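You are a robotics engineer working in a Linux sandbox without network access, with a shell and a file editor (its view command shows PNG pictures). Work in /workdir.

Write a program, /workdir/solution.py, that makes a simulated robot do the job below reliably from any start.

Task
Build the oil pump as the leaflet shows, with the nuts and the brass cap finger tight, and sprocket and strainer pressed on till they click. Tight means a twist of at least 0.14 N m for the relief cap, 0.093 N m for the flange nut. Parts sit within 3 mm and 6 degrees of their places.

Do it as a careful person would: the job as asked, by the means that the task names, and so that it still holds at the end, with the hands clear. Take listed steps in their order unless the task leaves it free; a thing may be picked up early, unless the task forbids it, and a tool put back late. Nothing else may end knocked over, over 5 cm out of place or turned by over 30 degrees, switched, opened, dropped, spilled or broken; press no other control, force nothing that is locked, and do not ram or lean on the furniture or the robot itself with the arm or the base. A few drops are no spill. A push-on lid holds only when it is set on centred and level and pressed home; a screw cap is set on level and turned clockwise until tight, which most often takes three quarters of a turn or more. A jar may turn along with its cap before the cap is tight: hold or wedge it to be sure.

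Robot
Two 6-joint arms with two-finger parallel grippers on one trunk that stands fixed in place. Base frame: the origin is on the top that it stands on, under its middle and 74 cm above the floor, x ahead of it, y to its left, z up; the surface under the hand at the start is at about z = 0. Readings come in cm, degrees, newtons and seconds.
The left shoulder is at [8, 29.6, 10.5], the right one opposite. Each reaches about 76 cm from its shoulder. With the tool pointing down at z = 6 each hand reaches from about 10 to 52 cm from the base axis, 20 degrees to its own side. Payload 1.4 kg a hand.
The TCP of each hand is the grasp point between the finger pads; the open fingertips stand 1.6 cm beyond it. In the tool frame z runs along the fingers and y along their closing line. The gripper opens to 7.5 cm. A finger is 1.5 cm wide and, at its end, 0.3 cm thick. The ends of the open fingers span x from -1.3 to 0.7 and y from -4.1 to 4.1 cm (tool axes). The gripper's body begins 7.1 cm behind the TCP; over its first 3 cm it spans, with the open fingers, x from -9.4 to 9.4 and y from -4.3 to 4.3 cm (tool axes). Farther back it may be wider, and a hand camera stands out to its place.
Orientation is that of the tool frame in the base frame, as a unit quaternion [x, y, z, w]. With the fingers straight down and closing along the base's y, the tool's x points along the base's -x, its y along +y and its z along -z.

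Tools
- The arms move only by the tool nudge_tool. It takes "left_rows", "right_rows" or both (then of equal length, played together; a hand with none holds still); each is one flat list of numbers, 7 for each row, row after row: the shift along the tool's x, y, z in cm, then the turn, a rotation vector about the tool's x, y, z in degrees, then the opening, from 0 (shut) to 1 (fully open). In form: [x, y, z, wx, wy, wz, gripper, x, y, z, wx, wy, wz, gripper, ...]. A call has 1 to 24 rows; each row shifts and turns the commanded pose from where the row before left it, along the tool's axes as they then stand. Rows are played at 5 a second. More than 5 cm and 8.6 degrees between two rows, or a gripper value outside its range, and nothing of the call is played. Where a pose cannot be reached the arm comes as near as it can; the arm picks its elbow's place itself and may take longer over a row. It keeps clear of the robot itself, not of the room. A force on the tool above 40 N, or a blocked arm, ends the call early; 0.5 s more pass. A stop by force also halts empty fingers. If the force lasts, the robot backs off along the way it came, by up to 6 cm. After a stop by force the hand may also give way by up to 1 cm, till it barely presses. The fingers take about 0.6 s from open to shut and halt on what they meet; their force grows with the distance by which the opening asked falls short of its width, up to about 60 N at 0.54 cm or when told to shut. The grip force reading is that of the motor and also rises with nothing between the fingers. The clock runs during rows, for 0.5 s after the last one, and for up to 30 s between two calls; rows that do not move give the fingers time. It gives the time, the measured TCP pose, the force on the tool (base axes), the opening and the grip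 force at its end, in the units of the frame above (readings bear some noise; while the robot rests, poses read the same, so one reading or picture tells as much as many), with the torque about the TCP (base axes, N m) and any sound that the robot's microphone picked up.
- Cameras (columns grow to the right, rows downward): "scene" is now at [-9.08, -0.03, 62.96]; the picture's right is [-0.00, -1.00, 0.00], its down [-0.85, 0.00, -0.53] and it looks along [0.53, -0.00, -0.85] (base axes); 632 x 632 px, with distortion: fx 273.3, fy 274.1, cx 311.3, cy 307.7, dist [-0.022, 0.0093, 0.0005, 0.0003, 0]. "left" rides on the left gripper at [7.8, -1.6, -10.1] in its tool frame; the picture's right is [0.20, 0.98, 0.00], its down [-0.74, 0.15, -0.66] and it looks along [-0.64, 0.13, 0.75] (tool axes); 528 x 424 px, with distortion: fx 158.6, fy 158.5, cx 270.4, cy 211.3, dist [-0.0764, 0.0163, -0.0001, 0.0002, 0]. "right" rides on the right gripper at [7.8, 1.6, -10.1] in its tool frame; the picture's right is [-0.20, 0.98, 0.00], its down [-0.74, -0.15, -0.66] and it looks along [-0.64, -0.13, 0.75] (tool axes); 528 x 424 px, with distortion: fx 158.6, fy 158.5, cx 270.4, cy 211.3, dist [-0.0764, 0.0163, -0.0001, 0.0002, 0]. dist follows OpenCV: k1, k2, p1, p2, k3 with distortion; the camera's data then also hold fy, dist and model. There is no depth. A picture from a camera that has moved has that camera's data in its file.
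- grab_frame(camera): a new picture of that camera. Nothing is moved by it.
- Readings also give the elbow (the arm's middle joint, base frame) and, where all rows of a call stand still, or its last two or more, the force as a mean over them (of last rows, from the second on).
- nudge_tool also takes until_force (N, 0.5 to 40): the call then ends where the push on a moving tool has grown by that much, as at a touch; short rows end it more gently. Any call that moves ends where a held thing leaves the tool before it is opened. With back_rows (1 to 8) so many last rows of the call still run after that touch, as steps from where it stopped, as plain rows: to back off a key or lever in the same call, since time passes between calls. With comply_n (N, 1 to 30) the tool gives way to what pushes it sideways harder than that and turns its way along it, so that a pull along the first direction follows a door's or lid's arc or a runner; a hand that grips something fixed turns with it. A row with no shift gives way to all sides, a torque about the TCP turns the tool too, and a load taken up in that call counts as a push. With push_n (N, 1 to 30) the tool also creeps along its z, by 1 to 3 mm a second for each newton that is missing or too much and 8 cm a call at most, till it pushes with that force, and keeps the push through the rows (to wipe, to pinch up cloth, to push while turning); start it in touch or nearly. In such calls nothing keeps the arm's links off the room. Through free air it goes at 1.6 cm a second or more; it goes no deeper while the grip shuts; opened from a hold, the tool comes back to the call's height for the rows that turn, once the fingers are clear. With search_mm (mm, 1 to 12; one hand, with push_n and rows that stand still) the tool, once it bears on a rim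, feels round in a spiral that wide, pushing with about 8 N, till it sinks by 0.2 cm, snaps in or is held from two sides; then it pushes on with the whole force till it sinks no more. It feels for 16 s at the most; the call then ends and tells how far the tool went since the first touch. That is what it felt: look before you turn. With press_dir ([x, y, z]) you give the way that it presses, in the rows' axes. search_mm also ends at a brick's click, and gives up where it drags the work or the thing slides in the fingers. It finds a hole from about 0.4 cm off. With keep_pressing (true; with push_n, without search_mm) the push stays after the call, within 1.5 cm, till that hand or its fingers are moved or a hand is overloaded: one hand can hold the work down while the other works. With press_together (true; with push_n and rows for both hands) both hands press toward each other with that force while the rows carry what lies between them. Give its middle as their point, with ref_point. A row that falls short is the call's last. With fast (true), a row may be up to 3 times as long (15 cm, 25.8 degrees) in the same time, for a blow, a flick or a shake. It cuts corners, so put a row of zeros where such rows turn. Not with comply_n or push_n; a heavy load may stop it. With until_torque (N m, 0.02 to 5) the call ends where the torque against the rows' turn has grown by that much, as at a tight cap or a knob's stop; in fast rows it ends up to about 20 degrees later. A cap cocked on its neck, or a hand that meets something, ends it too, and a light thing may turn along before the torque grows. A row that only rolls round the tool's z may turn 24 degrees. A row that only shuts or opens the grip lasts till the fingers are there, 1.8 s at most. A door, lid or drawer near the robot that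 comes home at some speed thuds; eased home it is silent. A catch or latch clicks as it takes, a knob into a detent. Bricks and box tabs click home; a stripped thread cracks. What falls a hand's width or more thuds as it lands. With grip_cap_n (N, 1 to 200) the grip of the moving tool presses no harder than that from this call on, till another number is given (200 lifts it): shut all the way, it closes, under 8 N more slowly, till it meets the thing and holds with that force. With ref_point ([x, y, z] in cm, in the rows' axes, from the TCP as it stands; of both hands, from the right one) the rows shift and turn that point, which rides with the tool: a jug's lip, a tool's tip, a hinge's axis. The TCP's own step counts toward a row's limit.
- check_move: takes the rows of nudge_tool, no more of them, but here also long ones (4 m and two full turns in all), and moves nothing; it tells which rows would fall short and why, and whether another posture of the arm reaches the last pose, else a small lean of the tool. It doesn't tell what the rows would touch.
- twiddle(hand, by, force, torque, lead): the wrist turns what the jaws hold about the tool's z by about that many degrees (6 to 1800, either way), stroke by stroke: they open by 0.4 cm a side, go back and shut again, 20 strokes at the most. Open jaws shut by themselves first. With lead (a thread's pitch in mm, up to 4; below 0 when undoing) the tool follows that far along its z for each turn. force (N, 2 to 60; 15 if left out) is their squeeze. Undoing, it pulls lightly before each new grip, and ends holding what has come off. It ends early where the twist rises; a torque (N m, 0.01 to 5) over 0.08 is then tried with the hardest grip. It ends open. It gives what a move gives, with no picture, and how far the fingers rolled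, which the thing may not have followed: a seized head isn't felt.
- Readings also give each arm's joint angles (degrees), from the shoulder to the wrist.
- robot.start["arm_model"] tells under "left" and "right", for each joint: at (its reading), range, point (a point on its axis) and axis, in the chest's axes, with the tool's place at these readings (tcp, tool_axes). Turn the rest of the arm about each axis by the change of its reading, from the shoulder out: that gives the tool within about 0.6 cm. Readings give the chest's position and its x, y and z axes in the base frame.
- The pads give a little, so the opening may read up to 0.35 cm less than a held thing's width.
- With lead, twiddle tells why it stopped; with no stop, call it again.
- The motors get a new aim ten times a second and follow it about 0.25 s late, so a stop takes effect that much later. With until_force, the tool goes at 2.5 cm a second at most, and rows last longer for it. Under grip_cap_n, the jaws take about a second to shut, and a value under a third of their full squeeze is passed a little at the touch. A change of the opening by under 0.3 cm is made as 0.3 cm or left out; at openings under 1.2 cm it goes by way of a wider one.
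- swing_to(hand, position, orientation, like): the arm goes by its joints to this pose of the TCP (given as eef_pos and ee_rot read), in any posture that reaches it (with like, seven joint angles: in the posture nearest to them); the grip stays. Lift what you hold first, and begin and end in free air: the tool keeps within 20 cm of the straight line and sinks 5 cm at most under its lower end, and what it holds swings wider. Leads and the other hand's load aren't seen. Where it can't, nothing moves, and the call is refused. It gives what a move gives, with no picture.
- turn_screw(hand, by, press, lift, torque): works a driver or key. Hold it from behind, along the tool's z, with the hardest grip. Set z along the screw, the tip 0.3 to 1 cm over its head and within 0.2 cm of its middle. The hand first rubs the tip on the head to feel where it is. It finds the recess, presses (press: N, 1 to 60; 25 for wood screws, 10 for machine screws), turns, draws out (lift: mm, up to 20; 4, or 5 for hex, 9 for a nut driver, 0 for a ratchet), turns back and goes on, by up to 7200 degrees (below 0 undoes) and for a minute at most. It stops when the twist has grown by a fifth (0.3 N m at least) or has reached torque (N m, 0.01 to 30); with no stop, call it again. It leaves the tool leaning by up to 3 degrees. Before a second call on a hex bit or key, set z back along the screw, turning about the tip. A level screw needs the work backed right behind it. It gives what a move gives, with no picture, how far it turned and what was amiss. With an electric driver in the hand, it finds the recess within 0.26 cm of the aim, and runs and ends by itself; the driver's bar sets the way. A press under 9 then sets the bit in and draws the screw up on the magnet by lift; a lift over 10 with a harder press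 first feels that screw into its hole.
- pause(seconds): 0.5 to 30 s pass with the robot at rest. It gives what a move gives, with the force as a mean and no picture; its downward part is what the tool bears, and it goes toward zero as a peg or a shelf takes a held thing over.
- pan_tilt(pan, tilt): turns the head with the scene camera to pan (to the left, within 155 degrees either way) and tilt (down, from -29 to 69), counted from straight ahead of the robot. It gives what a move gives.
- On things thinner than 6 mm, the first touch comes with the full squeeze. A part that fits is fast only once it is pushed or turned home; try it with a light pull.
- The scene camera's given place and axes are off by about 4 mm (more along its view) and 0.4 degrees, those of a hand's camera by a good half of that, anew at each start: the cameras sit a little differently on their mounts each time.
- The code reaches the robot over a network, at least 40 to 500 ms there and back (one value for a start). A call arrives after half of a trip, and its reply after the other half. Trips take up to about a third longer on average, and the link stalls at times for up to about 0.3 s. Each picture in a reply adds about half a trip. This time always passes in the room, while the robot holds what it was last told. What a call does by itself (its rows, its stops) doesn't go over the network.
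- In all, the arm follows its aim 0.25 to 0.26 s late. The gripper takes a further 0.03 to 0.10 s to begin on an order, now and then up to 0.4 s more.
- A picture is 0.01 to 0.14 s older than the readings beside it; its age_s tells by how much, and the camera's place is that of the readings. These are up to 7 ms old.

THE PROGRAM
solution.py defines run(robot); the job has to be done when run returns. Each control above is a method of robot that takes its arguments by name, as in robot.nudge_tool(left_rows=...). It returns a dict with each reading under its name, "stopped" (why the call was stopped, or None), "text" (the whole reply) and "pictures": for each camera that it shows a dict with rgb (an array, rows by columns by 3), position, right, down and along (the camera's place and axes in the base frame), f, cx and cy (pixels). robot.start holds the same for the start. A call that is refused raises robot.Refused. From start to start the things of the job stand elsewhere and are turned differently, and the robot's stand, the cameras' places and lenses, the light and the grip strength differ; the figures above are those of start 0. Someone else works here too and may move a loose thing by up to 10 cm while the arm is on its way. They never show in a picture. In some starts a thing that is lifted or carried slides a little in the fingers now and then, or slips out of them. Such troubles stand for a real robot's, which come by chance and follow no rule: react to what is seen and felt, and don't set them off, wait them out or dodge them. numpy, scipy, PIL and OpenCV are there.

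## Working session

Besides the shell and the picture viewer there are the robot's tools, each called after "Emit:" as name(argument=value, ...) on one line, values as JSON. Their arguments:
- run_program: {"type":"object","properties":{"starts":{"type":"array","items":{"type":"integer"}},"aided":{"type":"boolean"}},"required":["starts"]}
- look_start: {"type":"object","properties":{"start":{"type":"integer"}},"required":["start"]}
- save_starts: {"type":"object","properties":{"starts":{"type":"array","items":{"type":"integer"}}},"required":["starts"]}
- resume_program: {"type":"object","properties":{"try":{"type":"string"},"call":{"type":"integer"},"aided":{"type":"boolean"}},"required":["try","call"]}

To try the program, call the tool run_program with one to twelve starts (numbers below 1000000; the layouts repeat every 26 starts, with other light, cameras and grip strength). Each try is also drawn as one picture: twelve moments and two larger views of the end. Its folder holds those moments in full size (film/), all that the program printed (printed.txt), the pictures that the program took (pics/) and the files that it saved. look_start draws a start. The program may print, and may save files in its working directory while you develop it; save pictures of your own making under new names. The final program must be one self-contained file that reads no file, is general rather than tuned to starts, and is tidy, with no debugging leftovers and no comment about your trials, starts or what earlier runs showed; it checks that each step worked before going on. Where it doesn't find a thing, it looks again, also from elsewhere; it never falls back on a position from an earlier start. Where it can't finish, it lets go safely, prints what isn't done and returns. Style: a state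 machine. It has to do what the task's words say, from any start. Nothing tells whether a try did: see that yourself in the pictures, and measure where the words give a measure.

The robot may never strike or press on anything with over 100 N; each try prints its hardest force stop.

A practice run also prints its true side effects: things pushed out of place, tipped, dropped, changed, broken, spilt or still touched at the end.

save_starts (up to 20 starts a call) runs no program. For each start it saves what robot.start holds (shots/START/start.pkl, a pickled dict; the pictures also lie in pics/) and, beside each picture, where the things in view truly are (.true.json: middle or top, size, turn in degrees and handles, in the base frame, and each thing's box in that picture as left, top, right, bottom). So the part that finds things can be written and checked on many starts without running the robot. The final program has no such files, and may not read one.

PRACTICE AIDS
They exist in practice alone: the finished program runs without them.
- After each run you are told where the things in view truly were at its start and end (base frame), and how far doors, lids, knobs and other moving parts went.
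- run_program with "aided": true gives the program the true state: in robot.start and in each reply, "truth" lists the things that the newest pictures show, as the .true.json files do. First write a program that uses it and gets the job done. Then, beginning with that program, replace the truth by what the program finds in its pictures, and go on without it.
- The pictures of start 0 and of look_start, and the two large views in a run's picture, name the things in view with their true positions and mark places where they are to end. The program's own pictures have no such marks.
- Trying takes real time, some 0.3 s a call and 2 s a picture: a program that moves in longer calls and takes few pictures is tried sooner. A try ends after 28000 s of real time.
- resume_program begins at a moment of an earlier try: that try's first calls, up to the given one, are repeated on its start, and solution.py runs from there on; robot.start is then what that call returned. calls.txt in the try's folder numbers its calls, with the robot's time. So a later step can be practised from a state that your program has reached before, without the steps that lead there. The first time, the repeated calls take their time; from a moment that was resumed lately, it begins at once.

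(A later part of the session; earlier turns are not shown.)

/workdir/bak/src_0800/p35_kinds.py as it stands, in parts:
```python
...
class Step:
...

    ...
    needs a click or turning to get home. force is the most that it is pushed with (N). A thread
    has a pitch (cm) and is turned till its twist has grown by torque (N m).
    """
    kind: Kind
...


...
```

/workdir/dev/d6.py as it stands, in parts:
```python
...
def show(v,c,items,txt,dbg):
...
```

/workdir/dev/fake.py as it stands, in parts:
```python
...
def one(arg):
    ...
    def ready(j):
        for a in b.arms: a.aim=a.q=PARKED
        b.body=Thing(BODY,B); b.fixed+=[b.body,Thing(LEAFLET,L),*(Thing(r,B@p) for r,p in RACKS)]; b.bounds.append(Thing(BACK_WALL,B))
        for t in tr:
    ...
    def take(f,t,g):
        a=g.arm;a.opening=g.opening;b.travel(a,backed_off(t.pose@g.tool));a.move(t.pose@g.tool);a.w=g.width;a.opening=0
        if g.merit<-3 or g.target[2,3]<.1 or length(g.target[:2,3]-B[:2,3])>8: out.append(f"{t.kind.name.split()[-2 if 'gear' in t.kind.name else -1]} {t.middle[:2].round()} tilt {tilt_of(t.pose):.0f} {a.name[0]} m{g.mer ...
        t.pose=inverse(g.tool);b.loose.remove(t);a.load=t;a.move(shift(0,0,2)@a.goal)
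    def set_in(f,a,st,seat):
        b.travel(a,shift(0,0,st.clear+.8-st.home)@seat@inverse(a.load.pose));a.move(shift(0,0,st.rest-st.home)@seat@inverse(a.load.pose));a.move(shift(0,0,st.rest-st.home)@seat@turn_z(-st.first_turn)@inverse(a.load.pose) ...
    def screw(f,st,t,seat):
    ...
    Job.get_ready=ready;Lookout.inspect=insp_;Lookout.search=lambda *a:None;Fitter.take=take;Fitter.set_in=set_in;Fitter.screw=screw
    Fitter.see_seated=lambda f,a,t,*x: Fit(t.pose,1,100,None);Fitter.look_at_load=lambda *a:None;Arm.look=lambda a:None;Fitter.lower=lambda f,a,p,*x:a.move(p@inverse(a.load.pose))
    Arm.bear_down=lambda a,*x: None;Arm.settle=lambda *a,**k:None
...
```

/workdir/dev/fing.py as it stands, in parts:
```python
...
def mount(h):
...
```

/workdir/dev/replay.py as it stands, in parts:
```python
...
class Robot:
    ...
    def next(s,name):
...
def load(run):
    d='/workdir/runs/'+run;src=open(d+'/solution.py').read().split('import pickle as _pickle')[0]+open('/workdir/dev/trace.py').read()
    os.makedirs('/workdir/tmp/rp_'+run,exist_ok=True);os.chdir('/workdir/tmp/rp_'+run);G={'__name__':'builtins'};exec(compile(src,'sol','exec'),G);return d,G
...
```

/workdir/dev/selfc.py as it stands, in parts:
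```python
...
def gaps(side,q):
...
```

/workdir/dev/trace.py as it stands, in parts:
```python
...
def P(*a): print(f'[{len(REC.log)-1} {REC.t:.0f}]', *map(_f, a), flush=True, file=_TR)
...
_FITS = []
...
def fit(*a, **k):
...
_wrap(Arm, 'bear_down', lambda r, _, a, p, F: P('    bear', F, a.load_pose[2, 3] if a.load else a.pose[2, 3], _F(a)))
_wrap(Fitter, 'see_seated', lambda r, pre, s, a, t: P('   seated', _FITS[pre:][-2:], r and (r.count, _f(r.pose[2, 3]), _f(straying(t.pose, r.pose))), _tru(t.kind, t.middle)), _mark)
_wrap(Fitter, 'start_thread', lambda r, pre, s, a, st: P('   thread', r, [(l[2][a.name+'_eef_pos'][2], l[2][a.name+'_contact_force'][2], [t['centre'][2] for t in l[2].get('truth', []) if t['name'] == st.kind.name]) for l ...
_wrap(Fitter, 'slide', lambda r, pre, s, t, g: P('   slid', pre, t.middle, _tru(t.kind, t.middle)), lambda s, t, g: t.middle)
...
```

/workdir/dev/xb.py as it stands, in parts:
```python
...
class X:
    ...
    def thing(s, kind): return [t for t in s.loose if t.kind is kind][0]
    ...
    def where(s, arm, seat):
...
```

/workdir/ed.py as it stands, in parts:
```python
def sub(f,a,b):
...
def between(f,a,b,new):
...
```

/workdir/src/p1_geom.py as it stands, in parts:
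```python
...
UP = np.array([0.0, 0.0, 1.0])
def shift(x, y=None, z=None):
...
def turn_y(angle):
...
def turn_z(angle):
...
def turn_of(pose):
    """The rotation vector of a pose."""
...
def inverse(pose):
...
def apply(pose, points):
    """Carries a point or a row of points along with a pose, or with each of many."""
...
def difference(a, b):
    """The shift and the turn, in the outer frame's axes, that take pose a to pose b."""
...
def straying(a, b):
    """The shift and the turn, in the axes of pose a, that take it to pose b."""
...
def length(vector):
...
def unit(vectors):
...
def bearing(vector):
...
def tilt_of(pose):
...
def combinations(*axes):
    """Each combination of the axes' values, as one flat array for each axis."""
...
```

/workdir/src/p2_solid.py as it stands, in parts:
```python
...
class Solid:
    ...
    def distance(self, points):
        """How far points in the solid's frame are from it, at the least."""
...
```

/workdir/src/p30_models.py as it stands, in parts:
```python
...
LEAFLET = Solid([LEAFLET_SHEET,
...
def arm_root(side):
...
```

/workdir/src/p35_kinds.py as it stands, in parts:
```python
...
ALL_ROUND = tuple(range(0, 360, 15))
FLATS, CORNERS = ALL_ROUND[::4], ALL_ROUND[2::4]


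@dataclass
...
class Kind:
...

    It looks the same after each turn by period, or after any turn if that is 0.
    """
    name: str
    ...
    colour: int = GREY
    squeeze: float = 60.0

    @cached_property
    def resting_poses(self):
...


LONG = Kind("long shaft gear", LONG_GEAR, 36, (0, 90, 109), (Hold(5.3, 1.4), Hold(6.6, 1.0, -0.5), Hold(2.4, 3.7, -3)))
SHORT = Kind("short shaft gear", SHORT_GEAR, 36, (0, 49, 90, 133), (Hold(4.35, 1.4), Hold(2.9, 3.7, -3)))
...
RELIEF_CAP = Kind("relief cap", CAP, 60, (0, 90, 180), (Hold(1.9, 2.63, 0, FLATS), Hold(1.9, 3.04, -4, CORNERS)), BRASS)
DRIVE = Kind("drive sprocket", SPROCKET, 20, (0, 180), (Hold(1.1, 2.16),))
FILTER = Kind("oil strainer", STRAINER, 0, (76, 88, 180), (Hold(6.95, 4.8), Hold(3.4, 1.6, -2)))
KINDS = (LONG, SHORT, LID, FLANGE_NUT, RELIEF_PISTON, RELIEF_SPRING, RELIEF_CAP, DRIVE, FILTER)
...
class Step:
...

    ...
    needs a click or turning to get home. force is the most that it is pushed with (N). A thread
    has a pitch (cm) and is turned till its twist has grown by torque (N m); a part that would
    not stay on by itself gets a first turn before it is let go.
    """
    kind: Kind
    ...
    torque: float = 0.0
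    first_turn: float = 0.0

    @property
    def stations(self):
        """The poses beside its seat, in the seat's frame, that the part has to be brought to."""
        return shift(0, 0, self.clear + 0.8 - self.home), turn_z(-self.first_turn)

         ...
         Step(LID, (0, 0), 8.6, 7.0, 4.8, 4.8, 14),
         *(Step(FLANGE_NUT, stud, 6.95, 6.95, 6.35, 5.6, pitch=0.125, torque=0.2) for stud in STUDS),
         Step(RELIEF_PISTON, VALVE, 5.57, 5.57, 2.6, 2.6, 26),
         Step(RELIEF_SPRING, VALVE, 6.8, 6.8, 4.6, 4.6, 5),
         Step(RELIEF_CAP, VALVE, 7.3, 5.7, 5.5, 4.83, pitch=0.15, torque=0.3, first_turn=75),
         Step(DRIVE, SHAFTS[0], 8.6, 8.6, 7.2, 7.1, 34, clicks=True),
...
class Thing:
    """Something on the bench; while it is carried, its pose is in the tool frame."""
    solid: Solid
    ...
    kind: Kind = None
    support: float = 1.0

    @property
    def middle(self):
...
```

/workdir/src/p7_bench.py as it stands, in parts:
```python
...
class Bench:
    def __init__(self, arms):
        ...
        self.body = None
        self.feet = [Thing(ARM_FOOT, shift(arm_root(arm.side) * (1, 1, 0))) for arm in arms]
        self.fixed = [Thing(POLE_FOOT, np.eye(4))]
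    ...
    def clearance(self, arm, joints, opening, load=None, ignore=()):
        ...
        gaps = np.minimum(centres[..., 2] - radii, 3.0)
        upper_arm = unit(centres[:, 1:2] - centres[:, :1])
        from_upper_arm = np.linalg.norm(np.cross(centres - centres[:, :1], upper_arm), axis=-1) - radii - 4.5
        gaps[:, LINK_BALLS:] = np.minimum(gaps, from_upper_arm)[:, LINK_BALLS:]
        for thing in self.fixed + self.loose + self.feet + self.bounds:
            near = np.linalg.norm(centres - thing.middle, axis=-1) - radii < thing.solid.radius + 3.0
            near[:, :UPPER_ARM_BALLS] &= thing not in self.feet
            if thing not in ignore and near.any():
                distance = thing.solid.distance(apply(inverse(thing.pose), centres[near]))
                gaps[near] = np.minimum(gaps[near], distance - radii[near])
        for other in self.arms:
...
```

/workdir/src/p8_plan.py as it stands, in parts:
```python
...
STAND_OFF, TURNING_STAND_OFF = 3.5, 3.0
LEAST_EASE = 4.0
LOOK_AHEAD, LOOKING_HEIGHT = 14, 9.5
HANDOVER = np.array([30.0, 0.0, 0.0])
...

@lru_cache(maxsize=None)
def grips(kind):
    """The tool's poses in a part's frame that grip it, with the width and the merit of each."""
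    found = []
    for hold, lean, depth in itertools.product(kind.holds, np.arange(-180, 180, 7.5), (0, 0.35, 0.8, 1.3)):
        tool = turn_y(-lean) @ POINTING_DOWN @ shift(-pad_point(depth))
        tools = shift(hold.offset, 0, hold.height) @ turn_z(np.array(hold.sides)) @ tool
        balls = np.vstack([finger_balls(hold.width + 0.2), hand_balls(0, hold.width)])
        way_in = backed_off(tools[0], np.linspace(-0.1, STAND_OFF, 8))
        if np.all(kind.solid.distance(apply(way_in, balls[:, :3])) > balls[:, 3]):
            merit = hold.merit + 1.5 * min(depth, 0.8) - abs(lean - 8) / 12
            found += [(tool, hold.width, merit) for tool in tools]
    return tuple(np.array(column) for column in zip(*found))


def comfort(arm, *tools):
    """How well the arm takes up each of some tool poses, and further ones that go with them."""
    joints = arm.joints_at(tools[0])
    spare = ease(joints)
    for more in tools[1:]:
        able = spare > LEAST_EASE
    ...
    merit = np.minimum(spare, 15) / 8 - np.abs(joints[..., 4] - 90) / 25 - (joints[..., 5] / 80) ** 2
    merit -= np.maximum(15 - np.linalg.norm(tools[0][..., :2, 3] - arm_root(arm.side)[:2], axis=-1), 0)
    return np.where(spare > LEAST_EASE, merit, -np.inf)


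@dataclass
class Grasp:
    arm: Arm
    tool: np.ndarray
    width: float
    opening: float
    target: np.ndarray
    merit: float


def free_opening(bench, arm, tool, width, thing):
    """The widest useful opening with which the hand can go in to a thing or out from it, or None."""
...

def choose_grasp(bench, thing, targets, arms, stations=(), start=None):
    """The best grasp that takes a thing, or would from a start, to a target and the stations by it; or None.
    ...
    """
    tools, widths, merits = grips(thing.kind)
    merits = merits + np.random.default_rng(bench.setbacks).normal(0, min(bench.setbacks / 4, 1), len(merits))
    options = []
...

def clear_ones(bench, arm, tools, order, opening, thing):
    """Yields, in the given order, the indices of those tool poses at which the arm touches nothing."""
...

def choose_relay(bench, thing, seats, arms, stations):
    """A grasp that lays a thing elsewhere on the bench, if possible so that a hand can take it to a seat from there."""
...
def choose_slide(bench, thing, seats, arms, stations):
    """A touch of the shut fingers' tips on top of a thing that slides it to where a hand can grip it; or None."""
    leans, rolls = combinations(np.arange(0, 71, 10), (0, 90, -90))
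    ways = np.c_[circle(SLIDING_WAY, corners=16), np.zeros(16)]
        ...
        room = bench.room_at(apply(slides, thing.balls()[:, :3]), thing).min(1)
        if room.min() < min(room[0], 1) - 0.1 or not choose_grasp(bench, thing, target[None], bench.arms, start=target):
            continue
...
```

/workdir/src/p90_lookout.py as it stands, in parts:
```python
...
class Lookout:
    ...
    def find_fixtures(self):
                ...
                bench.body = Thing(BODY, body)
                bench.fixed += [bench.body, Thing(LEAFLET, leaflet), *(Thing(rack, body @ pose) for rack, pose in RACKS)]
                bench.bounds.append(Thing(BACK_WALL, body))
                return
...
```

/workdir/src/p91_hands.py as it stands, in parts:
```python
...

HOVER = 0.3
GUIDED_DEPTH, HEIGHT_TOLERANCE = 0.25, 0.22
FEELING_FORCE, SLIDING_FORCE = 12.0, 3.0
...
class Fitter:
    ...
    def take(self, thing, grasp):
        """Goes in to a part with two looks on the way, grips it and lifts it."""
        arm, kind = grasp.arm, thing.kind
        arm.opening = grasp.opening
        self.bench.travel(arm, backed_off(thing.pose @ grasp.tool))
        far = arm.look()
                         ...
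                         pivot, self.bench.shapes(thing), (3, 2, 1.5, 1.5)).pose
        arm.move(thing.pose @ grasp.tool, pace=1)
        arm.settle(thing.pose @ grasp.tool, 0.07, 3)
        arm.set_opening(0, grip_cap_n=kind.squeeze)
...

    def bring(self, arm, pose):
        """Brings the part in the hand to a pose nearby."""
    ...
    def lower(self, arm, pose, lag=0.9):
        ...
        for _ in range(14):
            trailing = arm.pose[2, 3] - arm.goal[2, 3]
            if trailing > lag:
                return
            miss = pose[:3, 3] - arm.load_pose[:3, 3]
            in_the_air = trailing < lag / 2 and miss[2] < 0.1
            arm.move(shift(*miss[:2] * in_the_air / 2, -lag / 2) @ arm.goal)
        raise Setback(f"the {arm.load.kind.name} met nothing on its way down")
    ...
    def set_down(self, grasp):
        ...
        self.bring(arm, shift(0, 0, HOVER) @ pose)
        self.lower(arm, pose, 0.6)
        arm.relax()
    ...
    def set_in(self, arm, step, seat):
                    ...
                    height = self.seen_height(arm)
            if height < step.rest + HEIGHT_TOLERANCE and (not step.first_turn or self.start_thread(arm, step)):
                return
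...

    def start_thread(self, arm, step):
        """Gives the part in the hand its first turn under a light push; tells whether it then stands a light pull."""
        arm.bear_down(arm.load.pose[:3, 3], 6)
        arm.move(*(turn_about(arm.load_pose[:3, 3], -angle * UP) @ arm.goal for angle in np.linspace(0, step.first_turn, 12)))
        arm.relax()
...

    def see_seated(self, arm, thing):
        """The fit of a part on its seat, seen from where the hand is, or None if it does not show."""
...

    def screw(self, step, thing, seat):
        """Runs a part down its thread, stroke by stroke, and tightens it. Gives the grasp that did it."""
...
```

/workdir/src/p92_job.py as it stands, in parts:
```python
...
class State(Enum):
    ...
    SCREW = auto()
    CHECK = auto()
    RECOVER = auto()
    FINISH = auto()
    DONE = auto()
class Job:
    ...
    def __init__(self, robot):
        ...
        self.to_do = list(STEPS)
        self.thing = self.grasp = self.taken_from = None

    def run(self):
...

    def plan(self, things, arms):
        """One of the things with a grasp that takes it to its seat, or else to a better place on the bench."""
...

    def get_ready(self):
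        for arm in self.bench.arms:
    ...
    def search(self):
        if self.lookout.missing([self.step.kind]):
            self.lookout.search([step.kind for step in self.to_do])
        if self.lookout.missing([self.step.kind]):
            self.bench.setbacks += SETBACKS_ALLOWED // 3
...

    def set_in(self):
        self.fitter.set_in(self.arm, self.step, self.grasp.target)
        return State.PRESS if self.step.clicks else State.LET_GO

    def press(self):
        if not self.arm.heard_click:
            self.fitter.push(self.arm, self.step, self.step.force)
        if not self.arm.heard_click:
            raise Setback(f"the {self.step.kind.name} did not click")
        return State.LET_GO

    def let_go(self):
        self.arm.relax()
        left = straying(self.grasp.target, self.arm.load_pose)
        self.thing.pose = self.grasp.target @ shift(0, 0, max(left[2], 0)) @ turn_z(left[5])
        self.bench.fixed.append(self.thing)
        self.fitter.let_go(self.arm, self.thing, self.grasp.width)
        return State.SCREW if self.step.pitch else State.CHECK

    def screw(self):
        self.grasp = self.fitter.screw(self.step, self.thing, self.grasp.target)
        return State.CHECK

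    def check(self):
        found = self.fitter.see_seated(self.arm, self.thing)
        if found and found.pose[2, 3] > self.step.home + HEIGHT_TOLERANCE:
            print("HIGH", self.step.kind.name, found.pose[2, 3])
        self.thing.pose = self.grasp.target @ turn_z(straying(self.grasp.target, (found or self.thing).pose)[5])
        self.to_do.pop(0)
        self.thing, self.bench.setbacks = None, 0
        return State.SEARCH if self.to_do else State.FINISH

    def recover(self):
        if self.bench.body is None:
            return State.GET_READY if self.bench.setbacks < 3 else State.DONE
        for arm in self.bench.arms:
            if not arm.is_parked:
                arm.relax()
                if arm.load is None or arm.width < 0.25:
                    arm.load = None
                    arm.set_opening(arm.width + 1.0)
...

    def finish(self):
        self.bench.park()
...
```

```bash
cd /workdir && cp -r src bak/src_0930 && python3 - <<'E'
from ed import *
f='src/p35_kinds.py'
sub(f,'''    It looks the same after each turn by period, or after any turn if that is 0.
''','''    It looks the same after each turn by period, or after any turn if that is 0. A grip that leans
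    away from its axis by more than lean is not sure to stand a push.
''')
sub(f,'''    squeeze: float = 60.0
''','''    squeeze: float = 60.0
    lean: float = 23.0
''')
sub(f,'''(Hold(6.95, 4.8), Hold(3.4, 1.6, -2)))''','''(Hold(6.95, 4.8), Hold(3.4, 1.6, -2)), lean=46)''')
sub(f,'''pitch=0.125, torque=0.2) for''','''pitch=0.125, torque=0.2) for''')
sub(f,'''has a pitch (cm) and is turned till its twist has grown by torque (N m); a part that would
    not stay on by itself gets a first turn before it is let go.
''','''has a pitch (cm) and is turned till its twist has grown by torque (N m).
''')
sub(f,'''    first_turn: float = 0.0
''','')
sub(f,'''turn_z(-self.first_turn)''','''turn_z(-FIRST_TURN * bool(self.pitch))''')
sub(f,''', first_turn=75)''',''')''')
sub(f,'''FLATS, CORNERS = ALL_ROUND[::4], ALL_ROUND[2::4]
''','''FLATS, CORNERS = ALL_ROUND[::4], ALL_ROUND[2::4]
FIRST_TURN = 75
''')
sub(f,'''    """Something on the bench; while it is carried, its pose is in the tool frame."""''','''    """Something on the bench, which the arms keep leeway from; while it is carried, its pose is in the tool frame."""''')
sub(f,'''    support: float = 1.0
''','''    support: float = 1.0
    leeway: float = 0.0
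''')

f='src/p7_bench.py'
sub(f,'''Thing(ARM_FOOT, shift(arm_root(arm.side) * (1, 1, 0)))''','''Thing(ARM_FOOT, shift(arm_root(arm.side) * (1, 1, 0)), leeway=0.5)''')
between(f,'''        upper_arm = unit(''','''        for thing in self.fixed + self.loose + self.feet + self.bounds:''','''        upper_arm = unit(centres[:, 1:2] - centres[:, :1])
        from_shoulder = centres - centres[:, :1] + 8 * upper_arm
        from_itself = np.minimum(np.linalg.norm(np.cross(from_shoulder, upper_arm), axis=-1) - 4.8,
                                 np.linalg.norm(from_shoulder, axis=-1) - 7.3) - radii
        gaps[:, LINK_BALLS:] = np.minimum(gaps, from_itself)[:, LINK_BALLS:]
''')
sub(f,'''distance - radii[near])''','''distance - radii[near] - thing.leeway)''')

f='src/p90_lookout.py'
sub(f,'''                bench.fixed += [bench.body, Thing(LEAFLET, leaflet), *(Thing(rack, body @ pose) for rack, pose in RACKS)]
''','''                bench.fixed += [bench.body, Thing(LEAFLET, leaflet, leeway=0.7)]
                bench.fixed += [Thing(rack, body @ pose, leeway=0.2) for rack, pose in RACKS]
''')
E
cat ed.py; sed -n 30,50p src/p7_bench.py
```

```text
def sub(f,a,b):
    s=open(f).read(); assert s.count(a)==1,(f,a,s.count(a)); open(f,'w').write(s.replace(a,b))
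def between(f,a,b,new):
    s=open(f).read(); i=s.index(a); j=s.index(b,i) if b else len(s); open(f,'w').write(s[:i]+new+s[j:])

    def clearance(self, arm, joints, opening, load=None, ignore=()):
        """How near the arm comes to anything at each of some sets of motor angles, up to a few cm."""
        centres, radii = arm.balls_at(np.atleast_2d(np.nan_to_num(joints)), opening, load)
        radii = np.broadcast_to(radii, centres.shape[:-1])
        gaps = np.minimum(centres[..., 2] - radii, 3.0)
        upper_arm = unit(centres[:, 1:2] - centres[:, :1])
        from_shoulder = centres - centres[:, :1] + 8 * upper_arm
        from_itself = np.minimum(np.linalg.norm(np.cross(from_shoulder, upper_arm), axis=-1) - 4.8,
                                 np.linalg.norm(from_shoulder, axis=-1) - 7.3) - radii
        gaps[:, LINK_BALLS:] = np.minimum(gaps, from_itself)[:, LINK_BALLS:]
        for thing in self.fixed + self.loose + self.feet + self.bounds:
            near = np.linalg.norm(centres - thing.middle, axis=-1) - radii < thing.solid.radius + 3.0
            near[:, :UPPER_ARM_BALLS] &= thing not in self.feet
            if thing not in ignore and near.any():
                distance = thing.solid.distance(apply(inverse(thing.pose), centres[near]))
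                gaps[near] = np.minimum(gaps[near], distance - radii[near] - thing.leeway)
        for other in self.arms:
            if other is not arm:
                places, sizes = other.balls_at(PARKED, FULL_OPENING)
                distance, nearest = cKDTree(places).query(centres, distance_upper_bound=14)
```

```bash
cd /workdir && python3 - <<'E'
from ed import *
f='src/p8_plan.py'
between(f,'''@lru_cache(maxsize=None)
def grips''','''def comfort''','''@lru_cache(maxsize=None)
def grips(kind):
    """The tool's poses in a part's frame that grip it, with the width and the merit of each, and whether it is sure."""
    found = []
    for hold, lean, depth in itertools.product(kind.holds, np.arange(-180, 180, 7.5), (0, 0.35, 0.8, 1.3)):
        tool = turn_y(-lean) @ POINTING_DOWN @ shift(-pad_point(depth))
        tools = shift(hold.offset, 0, hold.height) @ turn_z(np.array(hold.sides)) @ tool
        balls = np.vstack([finger_balls(hold.width + 0.2), hand_balls(0, hold.width)])
        way_in = backed_off(tools[0], np.linspace(-0.1, STAND_OFF, 8))
        if np.all(kind.solid.distance(apply(way_in, balls[:, :3])) > balls[:, 3]):
            merit = hold.merit + 1.5 * min(depth, 0.8) - abs(lean - 8) / 12
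            found += [(tool, hold.width, merit, hold.merit > -1.5 and 0 <= lean <= kind.lean) for tool in tools]
    return tuple(np.array(column) for column in zip(*found))


''')
sub(f,'''    merit -= np.maximum(15 - np.linalg.norm(tools[0][..., :2, 3] - arm_root(arm.side)[:2], axis=-1), 0)
''','''    merit -= np.maximum(joints[..., 2] + joints[..., 3] / 2 - FOLDED, 0) / 8
''')
sub(f,'''LEAST_EASE = 4.0
''','''LEAST_EASE, FOLDED = 4.0, 148.0
''')
sub(f,'''def free_opening(''','''@dataclass
class Errand:
    """The poses to any of which a part is to go, the stations by it that it has to pass, and whether in a sure grip."""
    targets: np.ndarray
    stations: tuple = ()
    sure: bool = False


def free_opening(''')
between(f,'''def choose_grasp''','''def clear_ones''','''def choose_grasp(bench, thing, errand, arms, start=None):
    """The best grasp that does an errand with a thing, or would do it from a start; or None.

    After setbacks it is less particular about which is the best, so that it does not try the same again.
    """
    tools, widths, merits, sure = grips(thing.kind)
    merits = merits + np.random.default_rng(bench.setbacks).normal(0, min(bench.setbacks / 6, 1), len(merits))
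    tools, widths, merits = (column[sure >= errand.sure] for column in (tools, widths, merits))
    options = []
    for arm in arms:
        picks = (thing.pose if start is None else start) @ tools
        taking = merits + comfort(arm, picks, backed_off(picks), LIFT @ picks)
        for width in np.unique(widths):
            some = np.flatnonzero(np.isfinite(taking) & (widths == width) & (picks[:, 2, 2] < -0.3))
            some = some[bench.clearance(arm, arm.joints_at(picks[some]), width + 0.6, ignore=[thing]) > 0.05]
            places = errand.targets @ tools[some, None]
            further = [errand.targets @ station @ tools[some, None] for station in errand.stations]
            total = taking[some, None] + 1.5 * comfort(arm, places, LIFT @ places, backed_off(places), *further)
            order = np.argsort(-total, axis=None)[:np.isfinite(total).sum()]
            options += itertools.islice(
                (Grasp(arm, tools[some[g]], width, opening, errand.targets[t], total[g, t])
                 for g, t in clear_ones(bench, arm, places, order, width + 0.6, thing)
                 for opening in [free_opening(bench, arm, picks[some[g]], width, thing)]
                 if opening and all(free_opening(bench, arm, ends[g, t], width, thing) for ends in (places, *further[1:]))), 1)
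    return max(options, key=lambda grasp: grasp.merit, default=None)


''')
between(f,'''def choose_relay''','''    leans, rolls =''','''def resting_places(bench, thing, start):
    """Yields, for one free spot on the bench after another, poses in which a thing from a start can be laid there."""
    tilt = float(tilt_of(start))
    spin = turn_y(-tilt) @ turn_z(-bearing(start[:3, 2])) @ shift(-apply(start, thing.solid.middle)) @ start
    spots = np.column_stack(combinations(np.arange(14, 55, 3.0), np.arange(-40, 57, 3.0), [0.5]))
    spots = spots[bench.in_workplace(spots) & (bench.room_at(spots, thing) > 4)]
    outline = apply(inverse(thing.pose), thing.balls()[:, :3])
    given = []
    for spot, rest in itertools.product(sorted(spots, key=lambda spot: length(spot - HANDOVER)), thing.kind.tilts):
        if rest > tilt + 10 or len(given) > 20 or any(rest == other and length(spot - near) < 8 for near, other in given):
            continue
        poses = turn_z(np.array(ALL_ROUND)) @ turn_y(rest) @ spin
        poses = shift(*spot[:2], -apply(poses[0], thing.solid.corners)[:, 2].min()) @ poses
        poses = poses[bench.room_at(apply(poses, outline), thing).min(1) > 2]
        if len(poses) >= 4:
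            given.append((spot, rest))
            yield poses


def choose_place(bench, grasp, start):
    """Where the part in the hand, which was taken from a start, can be laid on the bench."""
    arm, thing = grasp.arm, grasp.arm.load
    for poses in resting_places(bench, thing, start):
        tools = poses @ grasp.tool
        merits = comfort(arm, tools, LIFT @ tools, backed_off(tools))
        for k in np.argsort(-merits)[:np.isfinite(merits).sum()]:
            if free_opening(bench, arm, tools[k], grasp.width, thing):
                return poses[k]
    return start


def choose_relay(bench, thing, errand, arms):
    """A grasp that lays a thing elsewhere on the bench, so that a hand can do the errand from there; or None.

    Where the errand will take any grip, another lie is worth a try even if it is not that good.
    """
    if not (choose_grasp(bench, thing, Errand(thing.pose[None]), arms)
            and choose_grasp(bench, thing, errand, bench.arms, errand.targets[0])):
        return None
    fallback = None
    for poses in resting_places(bench, thing, thing.pose):
        for _ in range(8 if tilt_of(poses[0]) > 10 or thing.kind is LID else 2):
            grasp = choose_grasp(bench, thing, Errand(poses), arms) if len(poses) else None
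            if grasp is None:
                break
            if choose_grasp(bench, thing, errand, bench.arms, grasp.target):
                return grasp
            if fallback is None and length(difference(thing.pose, grasp.target) * (1, 1, 1, 0.2, 0.2, 0.2)) > 12:
                fallback = grasp
            poses = poses[np.linalg.norm(turn_of(poses @ inverse(grasp.target)), axis=1) > 20]
    return None if errand.sure else fallback


def choose_slide(bench, thing, errand, arms):
    """A touch of the shut fingers' tips on top of a thing that slides it to where a hand can grip it; or None."""
''')
sub(f,'''not choose_grasp(bench, thing, target[None], bench.arms, start=target)''','''not choose_grasp(bench, thing, Errand(target[None]), bench.arms, target)''')
sub(f,'''    tools, widths, merits = grips(thing.kind)
    headings''','''    tools, widths, merits, _ = grips(thing.kind)
    headings''')
sub(f,'''def choose_slide(bench, thing, errand, arms):''','''def choose_slide(bench, thing, arms):''')

f='src/p91_hands.py'
between(f,'''        arm.move(thing.pose @ grasp.tool, pace=1)
        arm.settle(thing.pose @ grasp.tool, 0.07, 3)''','''    def bring''','''        self.grip(thing, grasp, unit(far.eye - thing.middle))
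        self.bench.loose.remove(thing)
        arm.move(LIFT @ arm.goal, pace=1)

    def grip(self, thing, grasp, line_of_sight):
        """Shuts the hand on a part; where it meets a wider place lower down, the part is nearer than it seemed."""
        arm = grasp.arm
        for nearer in (0, 0.25, 0.25):
            if nearer:
                arm.set_opening(grasp.opening)
                thing.pose = shift(nearer * line_of_sight) @ thing.pose
            arm.move(thing.pose @ grasp.tool, pace=1)
            arm.settle(thing.pose @ grasp.tool, 0.07, 3)
            arm.set_opening(0, grip_cap_n=thing.kind.squeeze)
            if arm.width - grasp.width < 0.15:
                break
        if not -0.32 < arm.width - grasp.width < 0.15:
            raise Setback(f"the grip on the {thing.kind.name} reads {arm.width} cm instead of {grasp.width} cm")
        pads = pad_point(0.25)
        slip = apply(inverse(arm.pose) @ thing.pose @ grasp.tool, pads) - pads
        thing.pose = shift(slip * (1, 0, 1)) @ inverse(grasp.tool)
        arm.load = thing

    def regrip(self, thing):
        """Takes hold again of a part that stands in its seat. Gives the grasp."""
        errands = (Errand(thing.pose[None], sure=sure) for sure in (True, False))
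        grasp = next(filter(None, (choose_grasp(self.bench, thing, errand, self.bench.arms) for errand in errands)), None)
        if grasp is None:
            raise Setback(f"no hand has room to grip the {thing.kind.name} again")
        arm, arm.opening = grasp.arm, grasp.opening
        self.bench.travel(arm, backed_off(thing.pose @ grasp.tool))
        self.lookout.look(arm)
        arm.settle(backed_off(thing.pose @ grasp.tool), 0.15, 2)
        self.grip(thing, grasp, UP)
        self.bench.fixed.remove(thing)
        return grasp

    def look_at_load(self, arm, view):
        """Finds how the part sits in the fingers, where it may have slid or swung round."""
        if arm.width < EMPTY_GRIP:
            raise Setback(f"the {arm.load.kind.name} has slipped out")
        tool = view.pose @ inverse(arm.mount)
        solid, pose, pads = arm.load.solid, tool @ arm.load.pose, tool @ shift(pad_point(0.25))
        spin, others = 1.0 if arm.load.kind.period else 0.3, self.bench.shapes()
        found = fit(solid, pose, [view], (0.1, 0.03, 0.07, 0.3, 1, spin), pads, others, (3, 2, 1.5, 1.5))
        for swings in ((0,), (-14, 14, -28, 28)):
            poses = pads @ turn_y(np.array(swings)) @ inverse(pads) @ pose
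            slid = best_fit(solid, poses, view, (0.25, 0.03, 0.25, 0.5, 5, 2 * spin), pads, others, 1500)
            found = slid if slid.support > max(found.support + 0.08, 0.45) else found
        arm.load.pose = inverse(tool) @ found.pose

''')
sub(f,'''        arm, kind = grasp.arm, thing.kind
        arm.opening = grasp.opening
''','''        arm = grasp.arm
        arm.opening = grasp.opening
''')
sub(f,'''        arm, arm.opening = grasp.arm, grasp.opening
''','''        arm = grasp.arm
        arm.opening = grasp.opening
''')
sub(f,'''HOVER = 0.3
''','''HOVER, EMPTY_GRIP = 0.3, 0.25
''')
sub(f,'''            trailing = arm.pose[2, 3] - arm.goal[2, 3]
            if trailing > lag:
                return
            miss = pose[:3, 3] - arm.load_pose[:3, 3]
            in_the_air = trailing < lag / 2 and miss[2] < 0.1
''','''            trailing = (arm.pose - arm.goal)[:3, 3]
            if trailing[2] > lag or length(trailing) > 1.2:
                return
            miss = pose[:3, 3] - arm.load_pose[:3, 3]
            in_the_air = trailing[2] < lag / 2 and length(trailing) < 0.8 and miss[2] < 0.1
''')
sub(f,'''self.lower(arm, pose, 0.6)''','''self.lower(arm, pose, 0.5)''')
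sub(f,'''(not step.first_turn or self.start_thread(arm, step))''','''(not step.pitch or self.start_thread(arm))''')
sub(f,'''def start_thread(self, arm, step):''','''def start_thread(self, arm):''')
sub(f,'''np.linspace(0, step.first_turn, 12)''','''np.linspace(0, FIRST_TURN, 12)''')
between(f,'''    def see_seated''','''    def screw''','''    def see_seated(self, arm, thing, *other_poses):
        """The fit of a part on its seat, seen from where the hand is, or None if it does not show."""
        doubt = (0.05, 0.05, 0.25, 0.5, 0.5, min(thing.kind.period / 5, 3 if thing.kind is LID else 15) + 0.01)
        view = self.lookout.look(arm)
        found = best_fit(thing.solid, [thing.pose, *other_poses], view, doubt, others=self.bench.shapes(thing), tries=1500)
        return found if found.support > 0.42 and found.count > 25 else None

    def look_over(self, arm, thing, seat):
        """The lowest fit of a part on its seat, seen from other sides too unless it shows at home; or None."""
        fits, eyes = [], []
        while arm:
            fits += filter(None, [self.see_seated(arm, thing, shift(0, 0, seat[2, 3] - thing.pose[2, 3]) @ thing.pose)])
            eyes.append(apply(arm.pose, arm.mount[:3, 3]))
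            enough = len(eyes) > 3 or any(found.pose[2, 3] < seat[2, 3] + HEIGHT_TOLERANCE for found in fits)
            arm = None if enough else self.lookout.face(thing.middle, self.bench.arms, eyes)
        return min(fits, key=lambda found: found.pose[2, 3], default=None)

''')

f='src/p92_job.py'
sub(f,'''    CHECK = auto()
''','''    CHECK = auto()
    REGRIP = auto()
''')
sub(f,'''        self.thing = self.grasp = self.taken_from = None
''','''        self.thing = self.grasp = self.taken_from = self.seat = None
        self.fastened = False
''')
between(f,'''    def plan(''','''    def get_ready''','''    def kinds_to_do(self):
        return [step.kind for step in self.to_do]

    def plans(self, things, arms):
        """Yields things, each with a grasp or None: one that takes it to its seat, or to a better place on the bench."""
        for sure, choose, thing in itertools.product((True, False), (choose_grasp, choose_relay), things):
            if not (sure and choose is choose_relay and self.bench.setbacks > SETBACKS_ALLOWED / 2):
                yield thing, choose(self.bench, thing, Errand(self.seats(), self.step.stations, sure), arms)
        for thing in things:
            yield thing, choose_slide(self.bench, thing, arms)

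    def plan(self, things, arms):
        """The first plan that works out for any of the things that is of the step's kind."""
        things = [thing for thing in things if thing.kind is self.step.kind]
        return next(((thing, grasp) for thing, grasp in self.plans(things, arms) if grasp), (None, None))

    def is_in_seat(self):
        """Whether the part that the hand holds, or held till just now, is guided by its seat."""
        foot = self.arm.load_pose[:3, 3]
        return length((foot - self.seats()[0, :3, 3])[:2]) < 0.7 and foot[2] < self.step.mouth - GUIDED_DEPTH

''')
sub(f,'''self.lookout.search([step.kind for step in self.to_do])''','''self.lookout.search(self.kinds_to_do())''')
sub(f,''',
                                          [step.kind for step in self.to_do])''',''',
                                          self.kinds_to_do())''')
between(f,'''    def set_in(self)''','''    def finish''','''    def set_in(self):
        self.seat, self.fastened = self.grasp.target, False
        self.fitter.set_in(self.arm, self.step, self.seat)
        return State.PRESS if self.step.clicks and not self.arm.heard_click else State.LET_GO

    def press(self):
        self.fitter.push(self.arm, self.step, self.step.force)
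        return State.LET_GO

    def let_go(self):
        self.fastened |= self.step.clicks and self.arm.heard_click
        self.arm.relax()
        left = straying(self.seat, self.arm.load_pose)
        self.thing.pose = self.seat @ shift(0, 0, max(left[2], 0)) @ turn_z(left[5])
        self.bench.fixed.append(self.thing)
        self.fitter.let_go(self.arm, self.thing, self.grasp.width)
        return State.SCREW if self.step.pitch else State.CHECK

    def screw(self):
        self.grasp = self.fitter.screw(self.step, self.thing, self.seat)
        self.fastened = True
        return State.CHECK

    def check(self):
        step, found = self.step, self.fitter.look_over(self.arm, self.thing, self.seat)
        if found:
            self.thing.pose = self.seat @ shift(0, 0, max(found.pose[2, 3] - step.home, 0)) @ turn_z(straying(self.seat, found.pose)[5])
        elif not self.fastened:
            self.lookout.search(self.kinds_to_do())
            if step.kind not in self.lookout.missing(self.kinds_to_do()):
                self.bench.fixed.remove(self.thing)
                raise Setback(f"the {step.kind.name} has come off its seat")
        if self.thing.pose[2, 3] > step.home + HEIGHT_TOLERANCE or ((step.pitch or step.clicks) and not self.fastened):
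            self.bench.setbacks += 2
            return State.FINISH if self.bench.setbacks > SETBACKS_ALLOWED else State.SCREW if step.pitch else State.REGRIP
        self.thing.pose[2, 3] = step.home
        self.to_do.pop(0)
        self.thing, self.bench.setbacks = None, 0
        return State.SEARCH if self.to_do else State.FINISH

    def regrip(self):
        self.grasp = self.fitter.regrip(self.thing)
        self.arm.heard_click = False
        return State.PRESS

    def recover(self):
        if self.bench.body is None:
            return State.GET_READY if self.bench.setbacks < 3 else State.DONE
        for arm in self.bench.arms:
            if arm.load and self.is_in_seat():
                return State.LET_GO
            if not arm.is_parked:
                arm.relax()
                if arm.load is None or arm.width < EMPTY_GRIP:
                    arm.load = None
                    arm.set_opening(arm.width + 1.0)
                self.fitter.draw_back(arm)
            if arm.load:
                self.grasp.target = choose_place(self.bench, self.grasp, self.taken_from)
                return State.SET_DOWN
        if not self.to_do or self.bench.setbacks > SETBACKS_ALLOWED:
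            return State.FINISH
        return State.CHECK if self.thing in self.bench.fixed else State.SEARCH

''')
sub('dev/trace.py',"lambda r, pre, s, a, st: P('   thread', r, [(l[2][a.name+'_eef_pos'][2], l[2][a.name+'_contact_force'][2], [t['centre'][2] for t in l[2].get('truth', []) if t['name'] == st.kind.name]) for","lambda r, pre, s, a: P('   thread', r, [(l[2][a.name+'_eef_pos'][2], l[2][a.name+'_contact_force'][2]) for")
sub('dev/trace.py',"lambda r, pre, s, a, t: P('   seated', _FITS[pre:][-2:],","lambda r, pre, s, a, t, *x: P('   seated', _FITS[pre:][-4:],")
sub('dev/fake.py',"turn_z(-st.first_turn)","st.stations[1]")
sub('dev/fake.py',"Fit(t.pose,1,100,None)","Fit(x[0] if x else t.pose,1,100,None)")
sub('dev/fake.py',"Thing(LEAFLET,L),*(Thing(r,B@p) for","Thing(LEAFLET,L,leeway=.7),*(Thing(r,B@p,leeway=.2) for")
sub('dev/fake.py',"if g.merit<-3 or","if g.merit<-3 or 180-tilt_of(g.tool)>t.kind.lean or")
sub('dev/fake.py',"m{g.merit:.1f} {'RELAY' if","m{g.merit:.1f} L{180-tilt_of(g.tool):.0f} {f'RELAY{tilt_of(g.target):.0f}' if")
E
./mk.sh dev/trace.py; time python3 dev/fake.py 1 0 | cut -c1-330
```

```text
2313 lines
0/1 B[38. -5.] n11 30s 421s: shaft [15. 24.] tilt 0 r m3.0 L38 RELAY0 | cover [38. 17.] tilt 0 l m2.9 L0 RELAY0 | piston [ 70. -11.] tilt 0 r m1.5 L52 RELAY0 | spring [56.  1.] tilt 0 l m3.5 L30 RELAY0
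1/1 B[48. 15.] n11 27s 371s: nut [ 28. -21.] tilt 0 r m3.9 L8 RELAY0 | sprocket [65. 40.] tilt 0 l m1.8 L38 RELAY0 | strainer [60. 10.] tilt 76 l m-6.0 L105 RELAY76
2/1 B[42.  7.] n11 22s 373s: shaft [63. 14.] tilt 0 l m2.8 L38 RELAY0 | strainer [56. 43.] tilt 76 l m2.2 L22 RELAY76
3/1 B[34. -1.] n11 19s 336s: !TAKE: the left arm has no free way [  3. -17.] tilt 0 room 1.5 | sprocket [13. 20.] tilt 0 l m-4.1 L0 
4/1 B[38. 34.] n11 19s 333s: right body views [23, 20, 30]
5/1 B[39.  5.] n11 22s 359s: screw span 120 lean 15 | strainer [49. 26.] tilt 76 l m-1.3 L75 RELAY76
6/1 B[40. -5.] n11 23s 355s: strainer [52. -2.] tilt 76 l m-5.0 L68 RELAY76
7/1 B[ 39. -15.] n11 19s 361s: cover [51. 28.] tilt 0 l m3.2 L8 RELAY0
8/1 B[39.  5.] n11 20s 355s: strainer [41. 42.] tilt 76 l m1.9 L22 RELAY76
9/1 B[39. -6.] n11 21s 349s: strainer [37. 22.] tilt 92 l m-1.8 L45 RELAY76
10/1 B[39. -5.] n11 22s 372s: shaft [36. 22.] tilt 90 r m-2.7 L60 RELAY0 | strainer [37. 37.] tilt 76 l m-1.0 L75 RELAY76
11/1 B[25. 41.] n11 19s 336s: right body views [40, 30, 40] | strainer [ 6. 76.] tilt 76 l m-3.1 L45 
12/1 B[38.  5.] n11 20s 359s: strainer [21. -1.] tilt 76 l m0.8 L30 RELAY76
13/1 B[29. 40.] n11 21s 406s: right body views [30, 40, 30] | shaft [15. 38.] tilt 0 l m-1.4 L8 RELAY0 | nut [18. 29.] tilt 0 r m-3.8 L45 RELAY0
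14/1 B[34. 35.] n11 21s 392s: right body views [23, 30, 30] | nut [54.  2.] tilt 0 l m2.3 L30 RELAY0 | strainer [14. 21.] tilt 76 r m-7.0 L98 RELAY76
15/1 B[38. 35.] n11 17s 334s: right body views [23, 23, 30]
16/1 B[39. -6.] n11 21s 348s: piston [51.  0.] tilt 0 l m3.8 L30 RELAY0
17/1 B[38.  5.] n11 22s 370s: shaft [59. 38.] tilt 0 l m2.6 L30 RELAY0 | cover [19.  9.] tilt 0 l m1.8 L0 RELAY0
18/1 B[39. 39.] n11 35s 397s: right body views [30, 30, 30] | shaft [36. 60.] tilt 90 l m-3.9 L45 RELAY0 | cover [53. 58.] tilt 0 l m-0.4 L38 RELAY0 | !INSPECT: there is no flange nut  [41. 19.] tilt 0 room -0.1 | piston [17. 28.] tilt 0 r m1.4 L52 RELAY0 | strainer [26. 39.] tilt 76 l m-0.9 L75 RELAY76
19/1 B[40. 41.] n11 25s 394s: right body views [30, 40, 30] | SLIDE drive sprocket [59. 73.] by [-5. -5.] q[-34.  63.  51.  19.  95. -87.] | sprocket [54. 68.] tilt 0 l m0.4 L45 RELAY0 | strainer [26. 56.] tilt 76 l m-1.1 L45 RELAY76
20/1 B[39.  5.] n11 20s 331s: 
21/1 B[35. 35.] n11 20s 352s: right body views [23, 20, 30]
22/1 B[41. 15.] n11 25s 368s: shaft [59. 48.] tilt 0 l m3.1 L38 RELAY0 | strainer [60. 12.] tilt 76 l m-4.2 L120 RELAY76
23/1 B[ 38. -15.] n11 25s 406s: shaft [46. 21.] tilt 0 l m5.8 L8 RELAY0 | cover [27. 32.] tilt 0 l m2.6 L0 RELAY0 | strainer [ 24. -22.] tilt 76 l m-2.0 L67 RELAY76
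24/1 B[ 45. -11.] n11 25s 395s: nut [ 65. -33.] tilt 0 r m0.3 L38 RELAY0 | screw span 125 lean 22 | nut [ 67. -40.] tilt 0 r m1.0 L45 RELAY0 | piston [ 67. -19.] tilt 0 r m2.4 L45 RELAY0 | screw span 115 lean 15 | strainer [45. 18.] tilt 76 l m2.0 L22 RELAY76
25/1 B[38.  5.] n11 28s 435s: SLIDE pump cover [72.  8.] by [-7.  0.] q[16. 61. 53. 16. 86. 88.] | cover [66.  8.] tilt 0 l m0.1 L45 RELAY0 | sprocket [62. 39.] tilt 0 l m2.6 L30 RELAY0 | strainer [46. -3.] tilt 84 l m-2.5 L98 RELAY76
real	4m58.629s
user	9m41.456s
sys	0m0.452s
```

```bash
cd /workdir && cat > dev/leans.py <<'E'
import sys,re,glob,collections
d=collections.defaultdict(list)
for pat in sys.argv[1:]:
  for f in sorted(glob.glob(f'/workdir/runs/{pat}*/trace.txt')):
    cur=None
    for l in open(f):
        m=re.search(r'grasp \w+ lean ([\d.]+) w ([\d.]+).*\] \[([^\]]*)\] to',l)
        if m: q=list(map(float,m[3].split(',')));g=(round(float(m[1])),float(m[2]),round(180-sum(q[1:4])),round(q[4]-90))
        if '== SET_IN' in l: cur=[l.split('SET_IN')[1].strip(),0]
        elif cur and 'lowered' in l: cur[1]+=1
        elif cur and ('== ' in l or '!!' in l):
            d[cur[0]].append((g,cur[1],'!!' not in l,f.split('/')[-2]));cur=None
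for k,v in d.items():
    easy=[x for x in v if x[0][0]<=23 and x[1]==1 and x[2]]
    print(k,len(easy),'easy;',*[f'{x[0][0]}°(p{x[0][2]},y{x[0][3]})x{x[1]}'+('' if x[2] else ' FAIL '+x[3])+';' for x in sorted(v) if x not in easy])
E
python3 dev/leans.py 01[5-9] 020
```

```text
long shaft gear 9 easy; 8°(p8,y1)x0 FAIL 020_start70; 15°(p14,y-1)x2; 30°(p31,y-4)x1; 30°(p31,y1)x1; 38°(p43,y1)x1;
short shaft gear 9 easy; 8°(p9,y0)x0 FAIL 019_start9; 38°(p-14,y37)x8 FAIL 020_start70; 38°(p-3,y-38)x1; 52°(p57,y-11)x1; 60°(p60,y-2)x1 FAIL 020_start70; 60°(p60,y-2)x2;
pump cover 10 easy; 30°(p-3,y32)x1;
flange nut 29 easy; 30°(p30,y-3)x1; 38°(p35,y-5)x1;
relief piston 8 easy; 8°(p10,y-1)x2;
relief spring 9 easy;
relief cap 8 easy; 30°(p30,y2)x1;
drive sprocket 6 easy; 38°(p37,y5)x1; 45°(p46,y-4)x2;
oil strainer 0 easy; 30°(p7,y-30)x2; 45°(p5,y-44)x1; 45°(p6,y-44)x8 FAIL 020_start74; 45°(p43,y0)x1; 45°(p46,y5)x1; 52°(p52,y-7)x1; 52°(p52,y6)x1; 52°(p53,y6)x1; 52°(p54,y6)x1; 68°(p66,y-24)x1; 68°(p70,y-8)x1;
```

```bash
cd /workdir && python3 - <<'E'
from ed import *
f='src/p8_plan.py'
sub(f,'''def comfort(arm, *tools):
    """How well the arm takes up each of some tool poses, and further ones that go with them."""
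    joints = arm.joints_at(tools[0])
    spare = ease(joints)
''','''def comfort(arm, *tools, straight=False):
    """How well the arm takes up each of some tool poses, if need be with a straight wrist, and further ones by them."""
    joints = arm.joints_at(tools[0])
    spare = np.where(straight & (np.abs(joints[..., 4] - 90) > 25), 0, ease(joints))
''')
sub(f,'''    merits = merits + np.random.default_rng(bench.setbacks).normal(0, min(bench.setbacks / 6, 1), len(merits))
''','')
sub(f,'''    options = []
    for arm in arms:
        picks = (thing.pose if start is None else start) @ tools
        taking = merits + comfort''','''    random, whim = np.random.default_rng(bench.setbacks), np.clip((bench.setbacks - 1) / 4, 0, 1)
    options = []
    for arm in arms:
        picks = (thing.pose if start is None else start) @ tools
        taking = random.normal(merits + random.normal(0, 3 * whim), whim) + comfort''')
sub(f,'''            total = taking[some, None] + 1.5 * comfort(arm, places, LIFT @ places, backed_off(places), *further)
''','''            placing = comfort(arm, places, LIFT @ places, backed_off(places), *further, straight=errand.sure)
            total = taking[some, None] + 1.5 * placing
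''')
f='src/p35_kinds.py'
sub(f,'lean: float = 23.0','lean: float = 30.0')
sub(f,'lean=46','lean=55')
sub(f,'Hold(2.4, 3.7, -3)))','Hold(2.4, 3.7, -3)), lean=40)')
sub(f,'(Hold(1.1, 2.16),))','(Hold(1.1, 2.16),), lean=40)')
E
cat dev/ih.py
```

```text
import sys; sys.path.insert(0,'/workdir')
from lib import *
ims=[];r=4
for x in sys.argv[1:]:
    if '_' in x: run=x;continue
    if x[0]=='r': r=float(x[1:]);continue
    l=look_at(run,int(x));v=view_of(run,l);tool=v.pose@inverse(l['mount']);L=looks(run);n=next((m for m in L if m['call']>l['call']),l)
    ld=(n['load'] if n['load'] and l['load'] else l['load'])
    items=[(globals()[ld[0]],tool@ld[1])] if ld else [s for s in shp(n['loose']+n['fixed']) if length(s[1][:3,3]-tool[:3,3])<12 and s[0] is not BODY]
    ims.append(around(v,apply(tool,(0,0,2 if ld else 3.5)),r,310,items,shp(l['fixed']) if ld else ()));cv2.putText(ims[-1],str(l['call']),(3,14),0,.5,(255,255,0))
save('/workdir/tmp/v.png',grid(ims,5))
```

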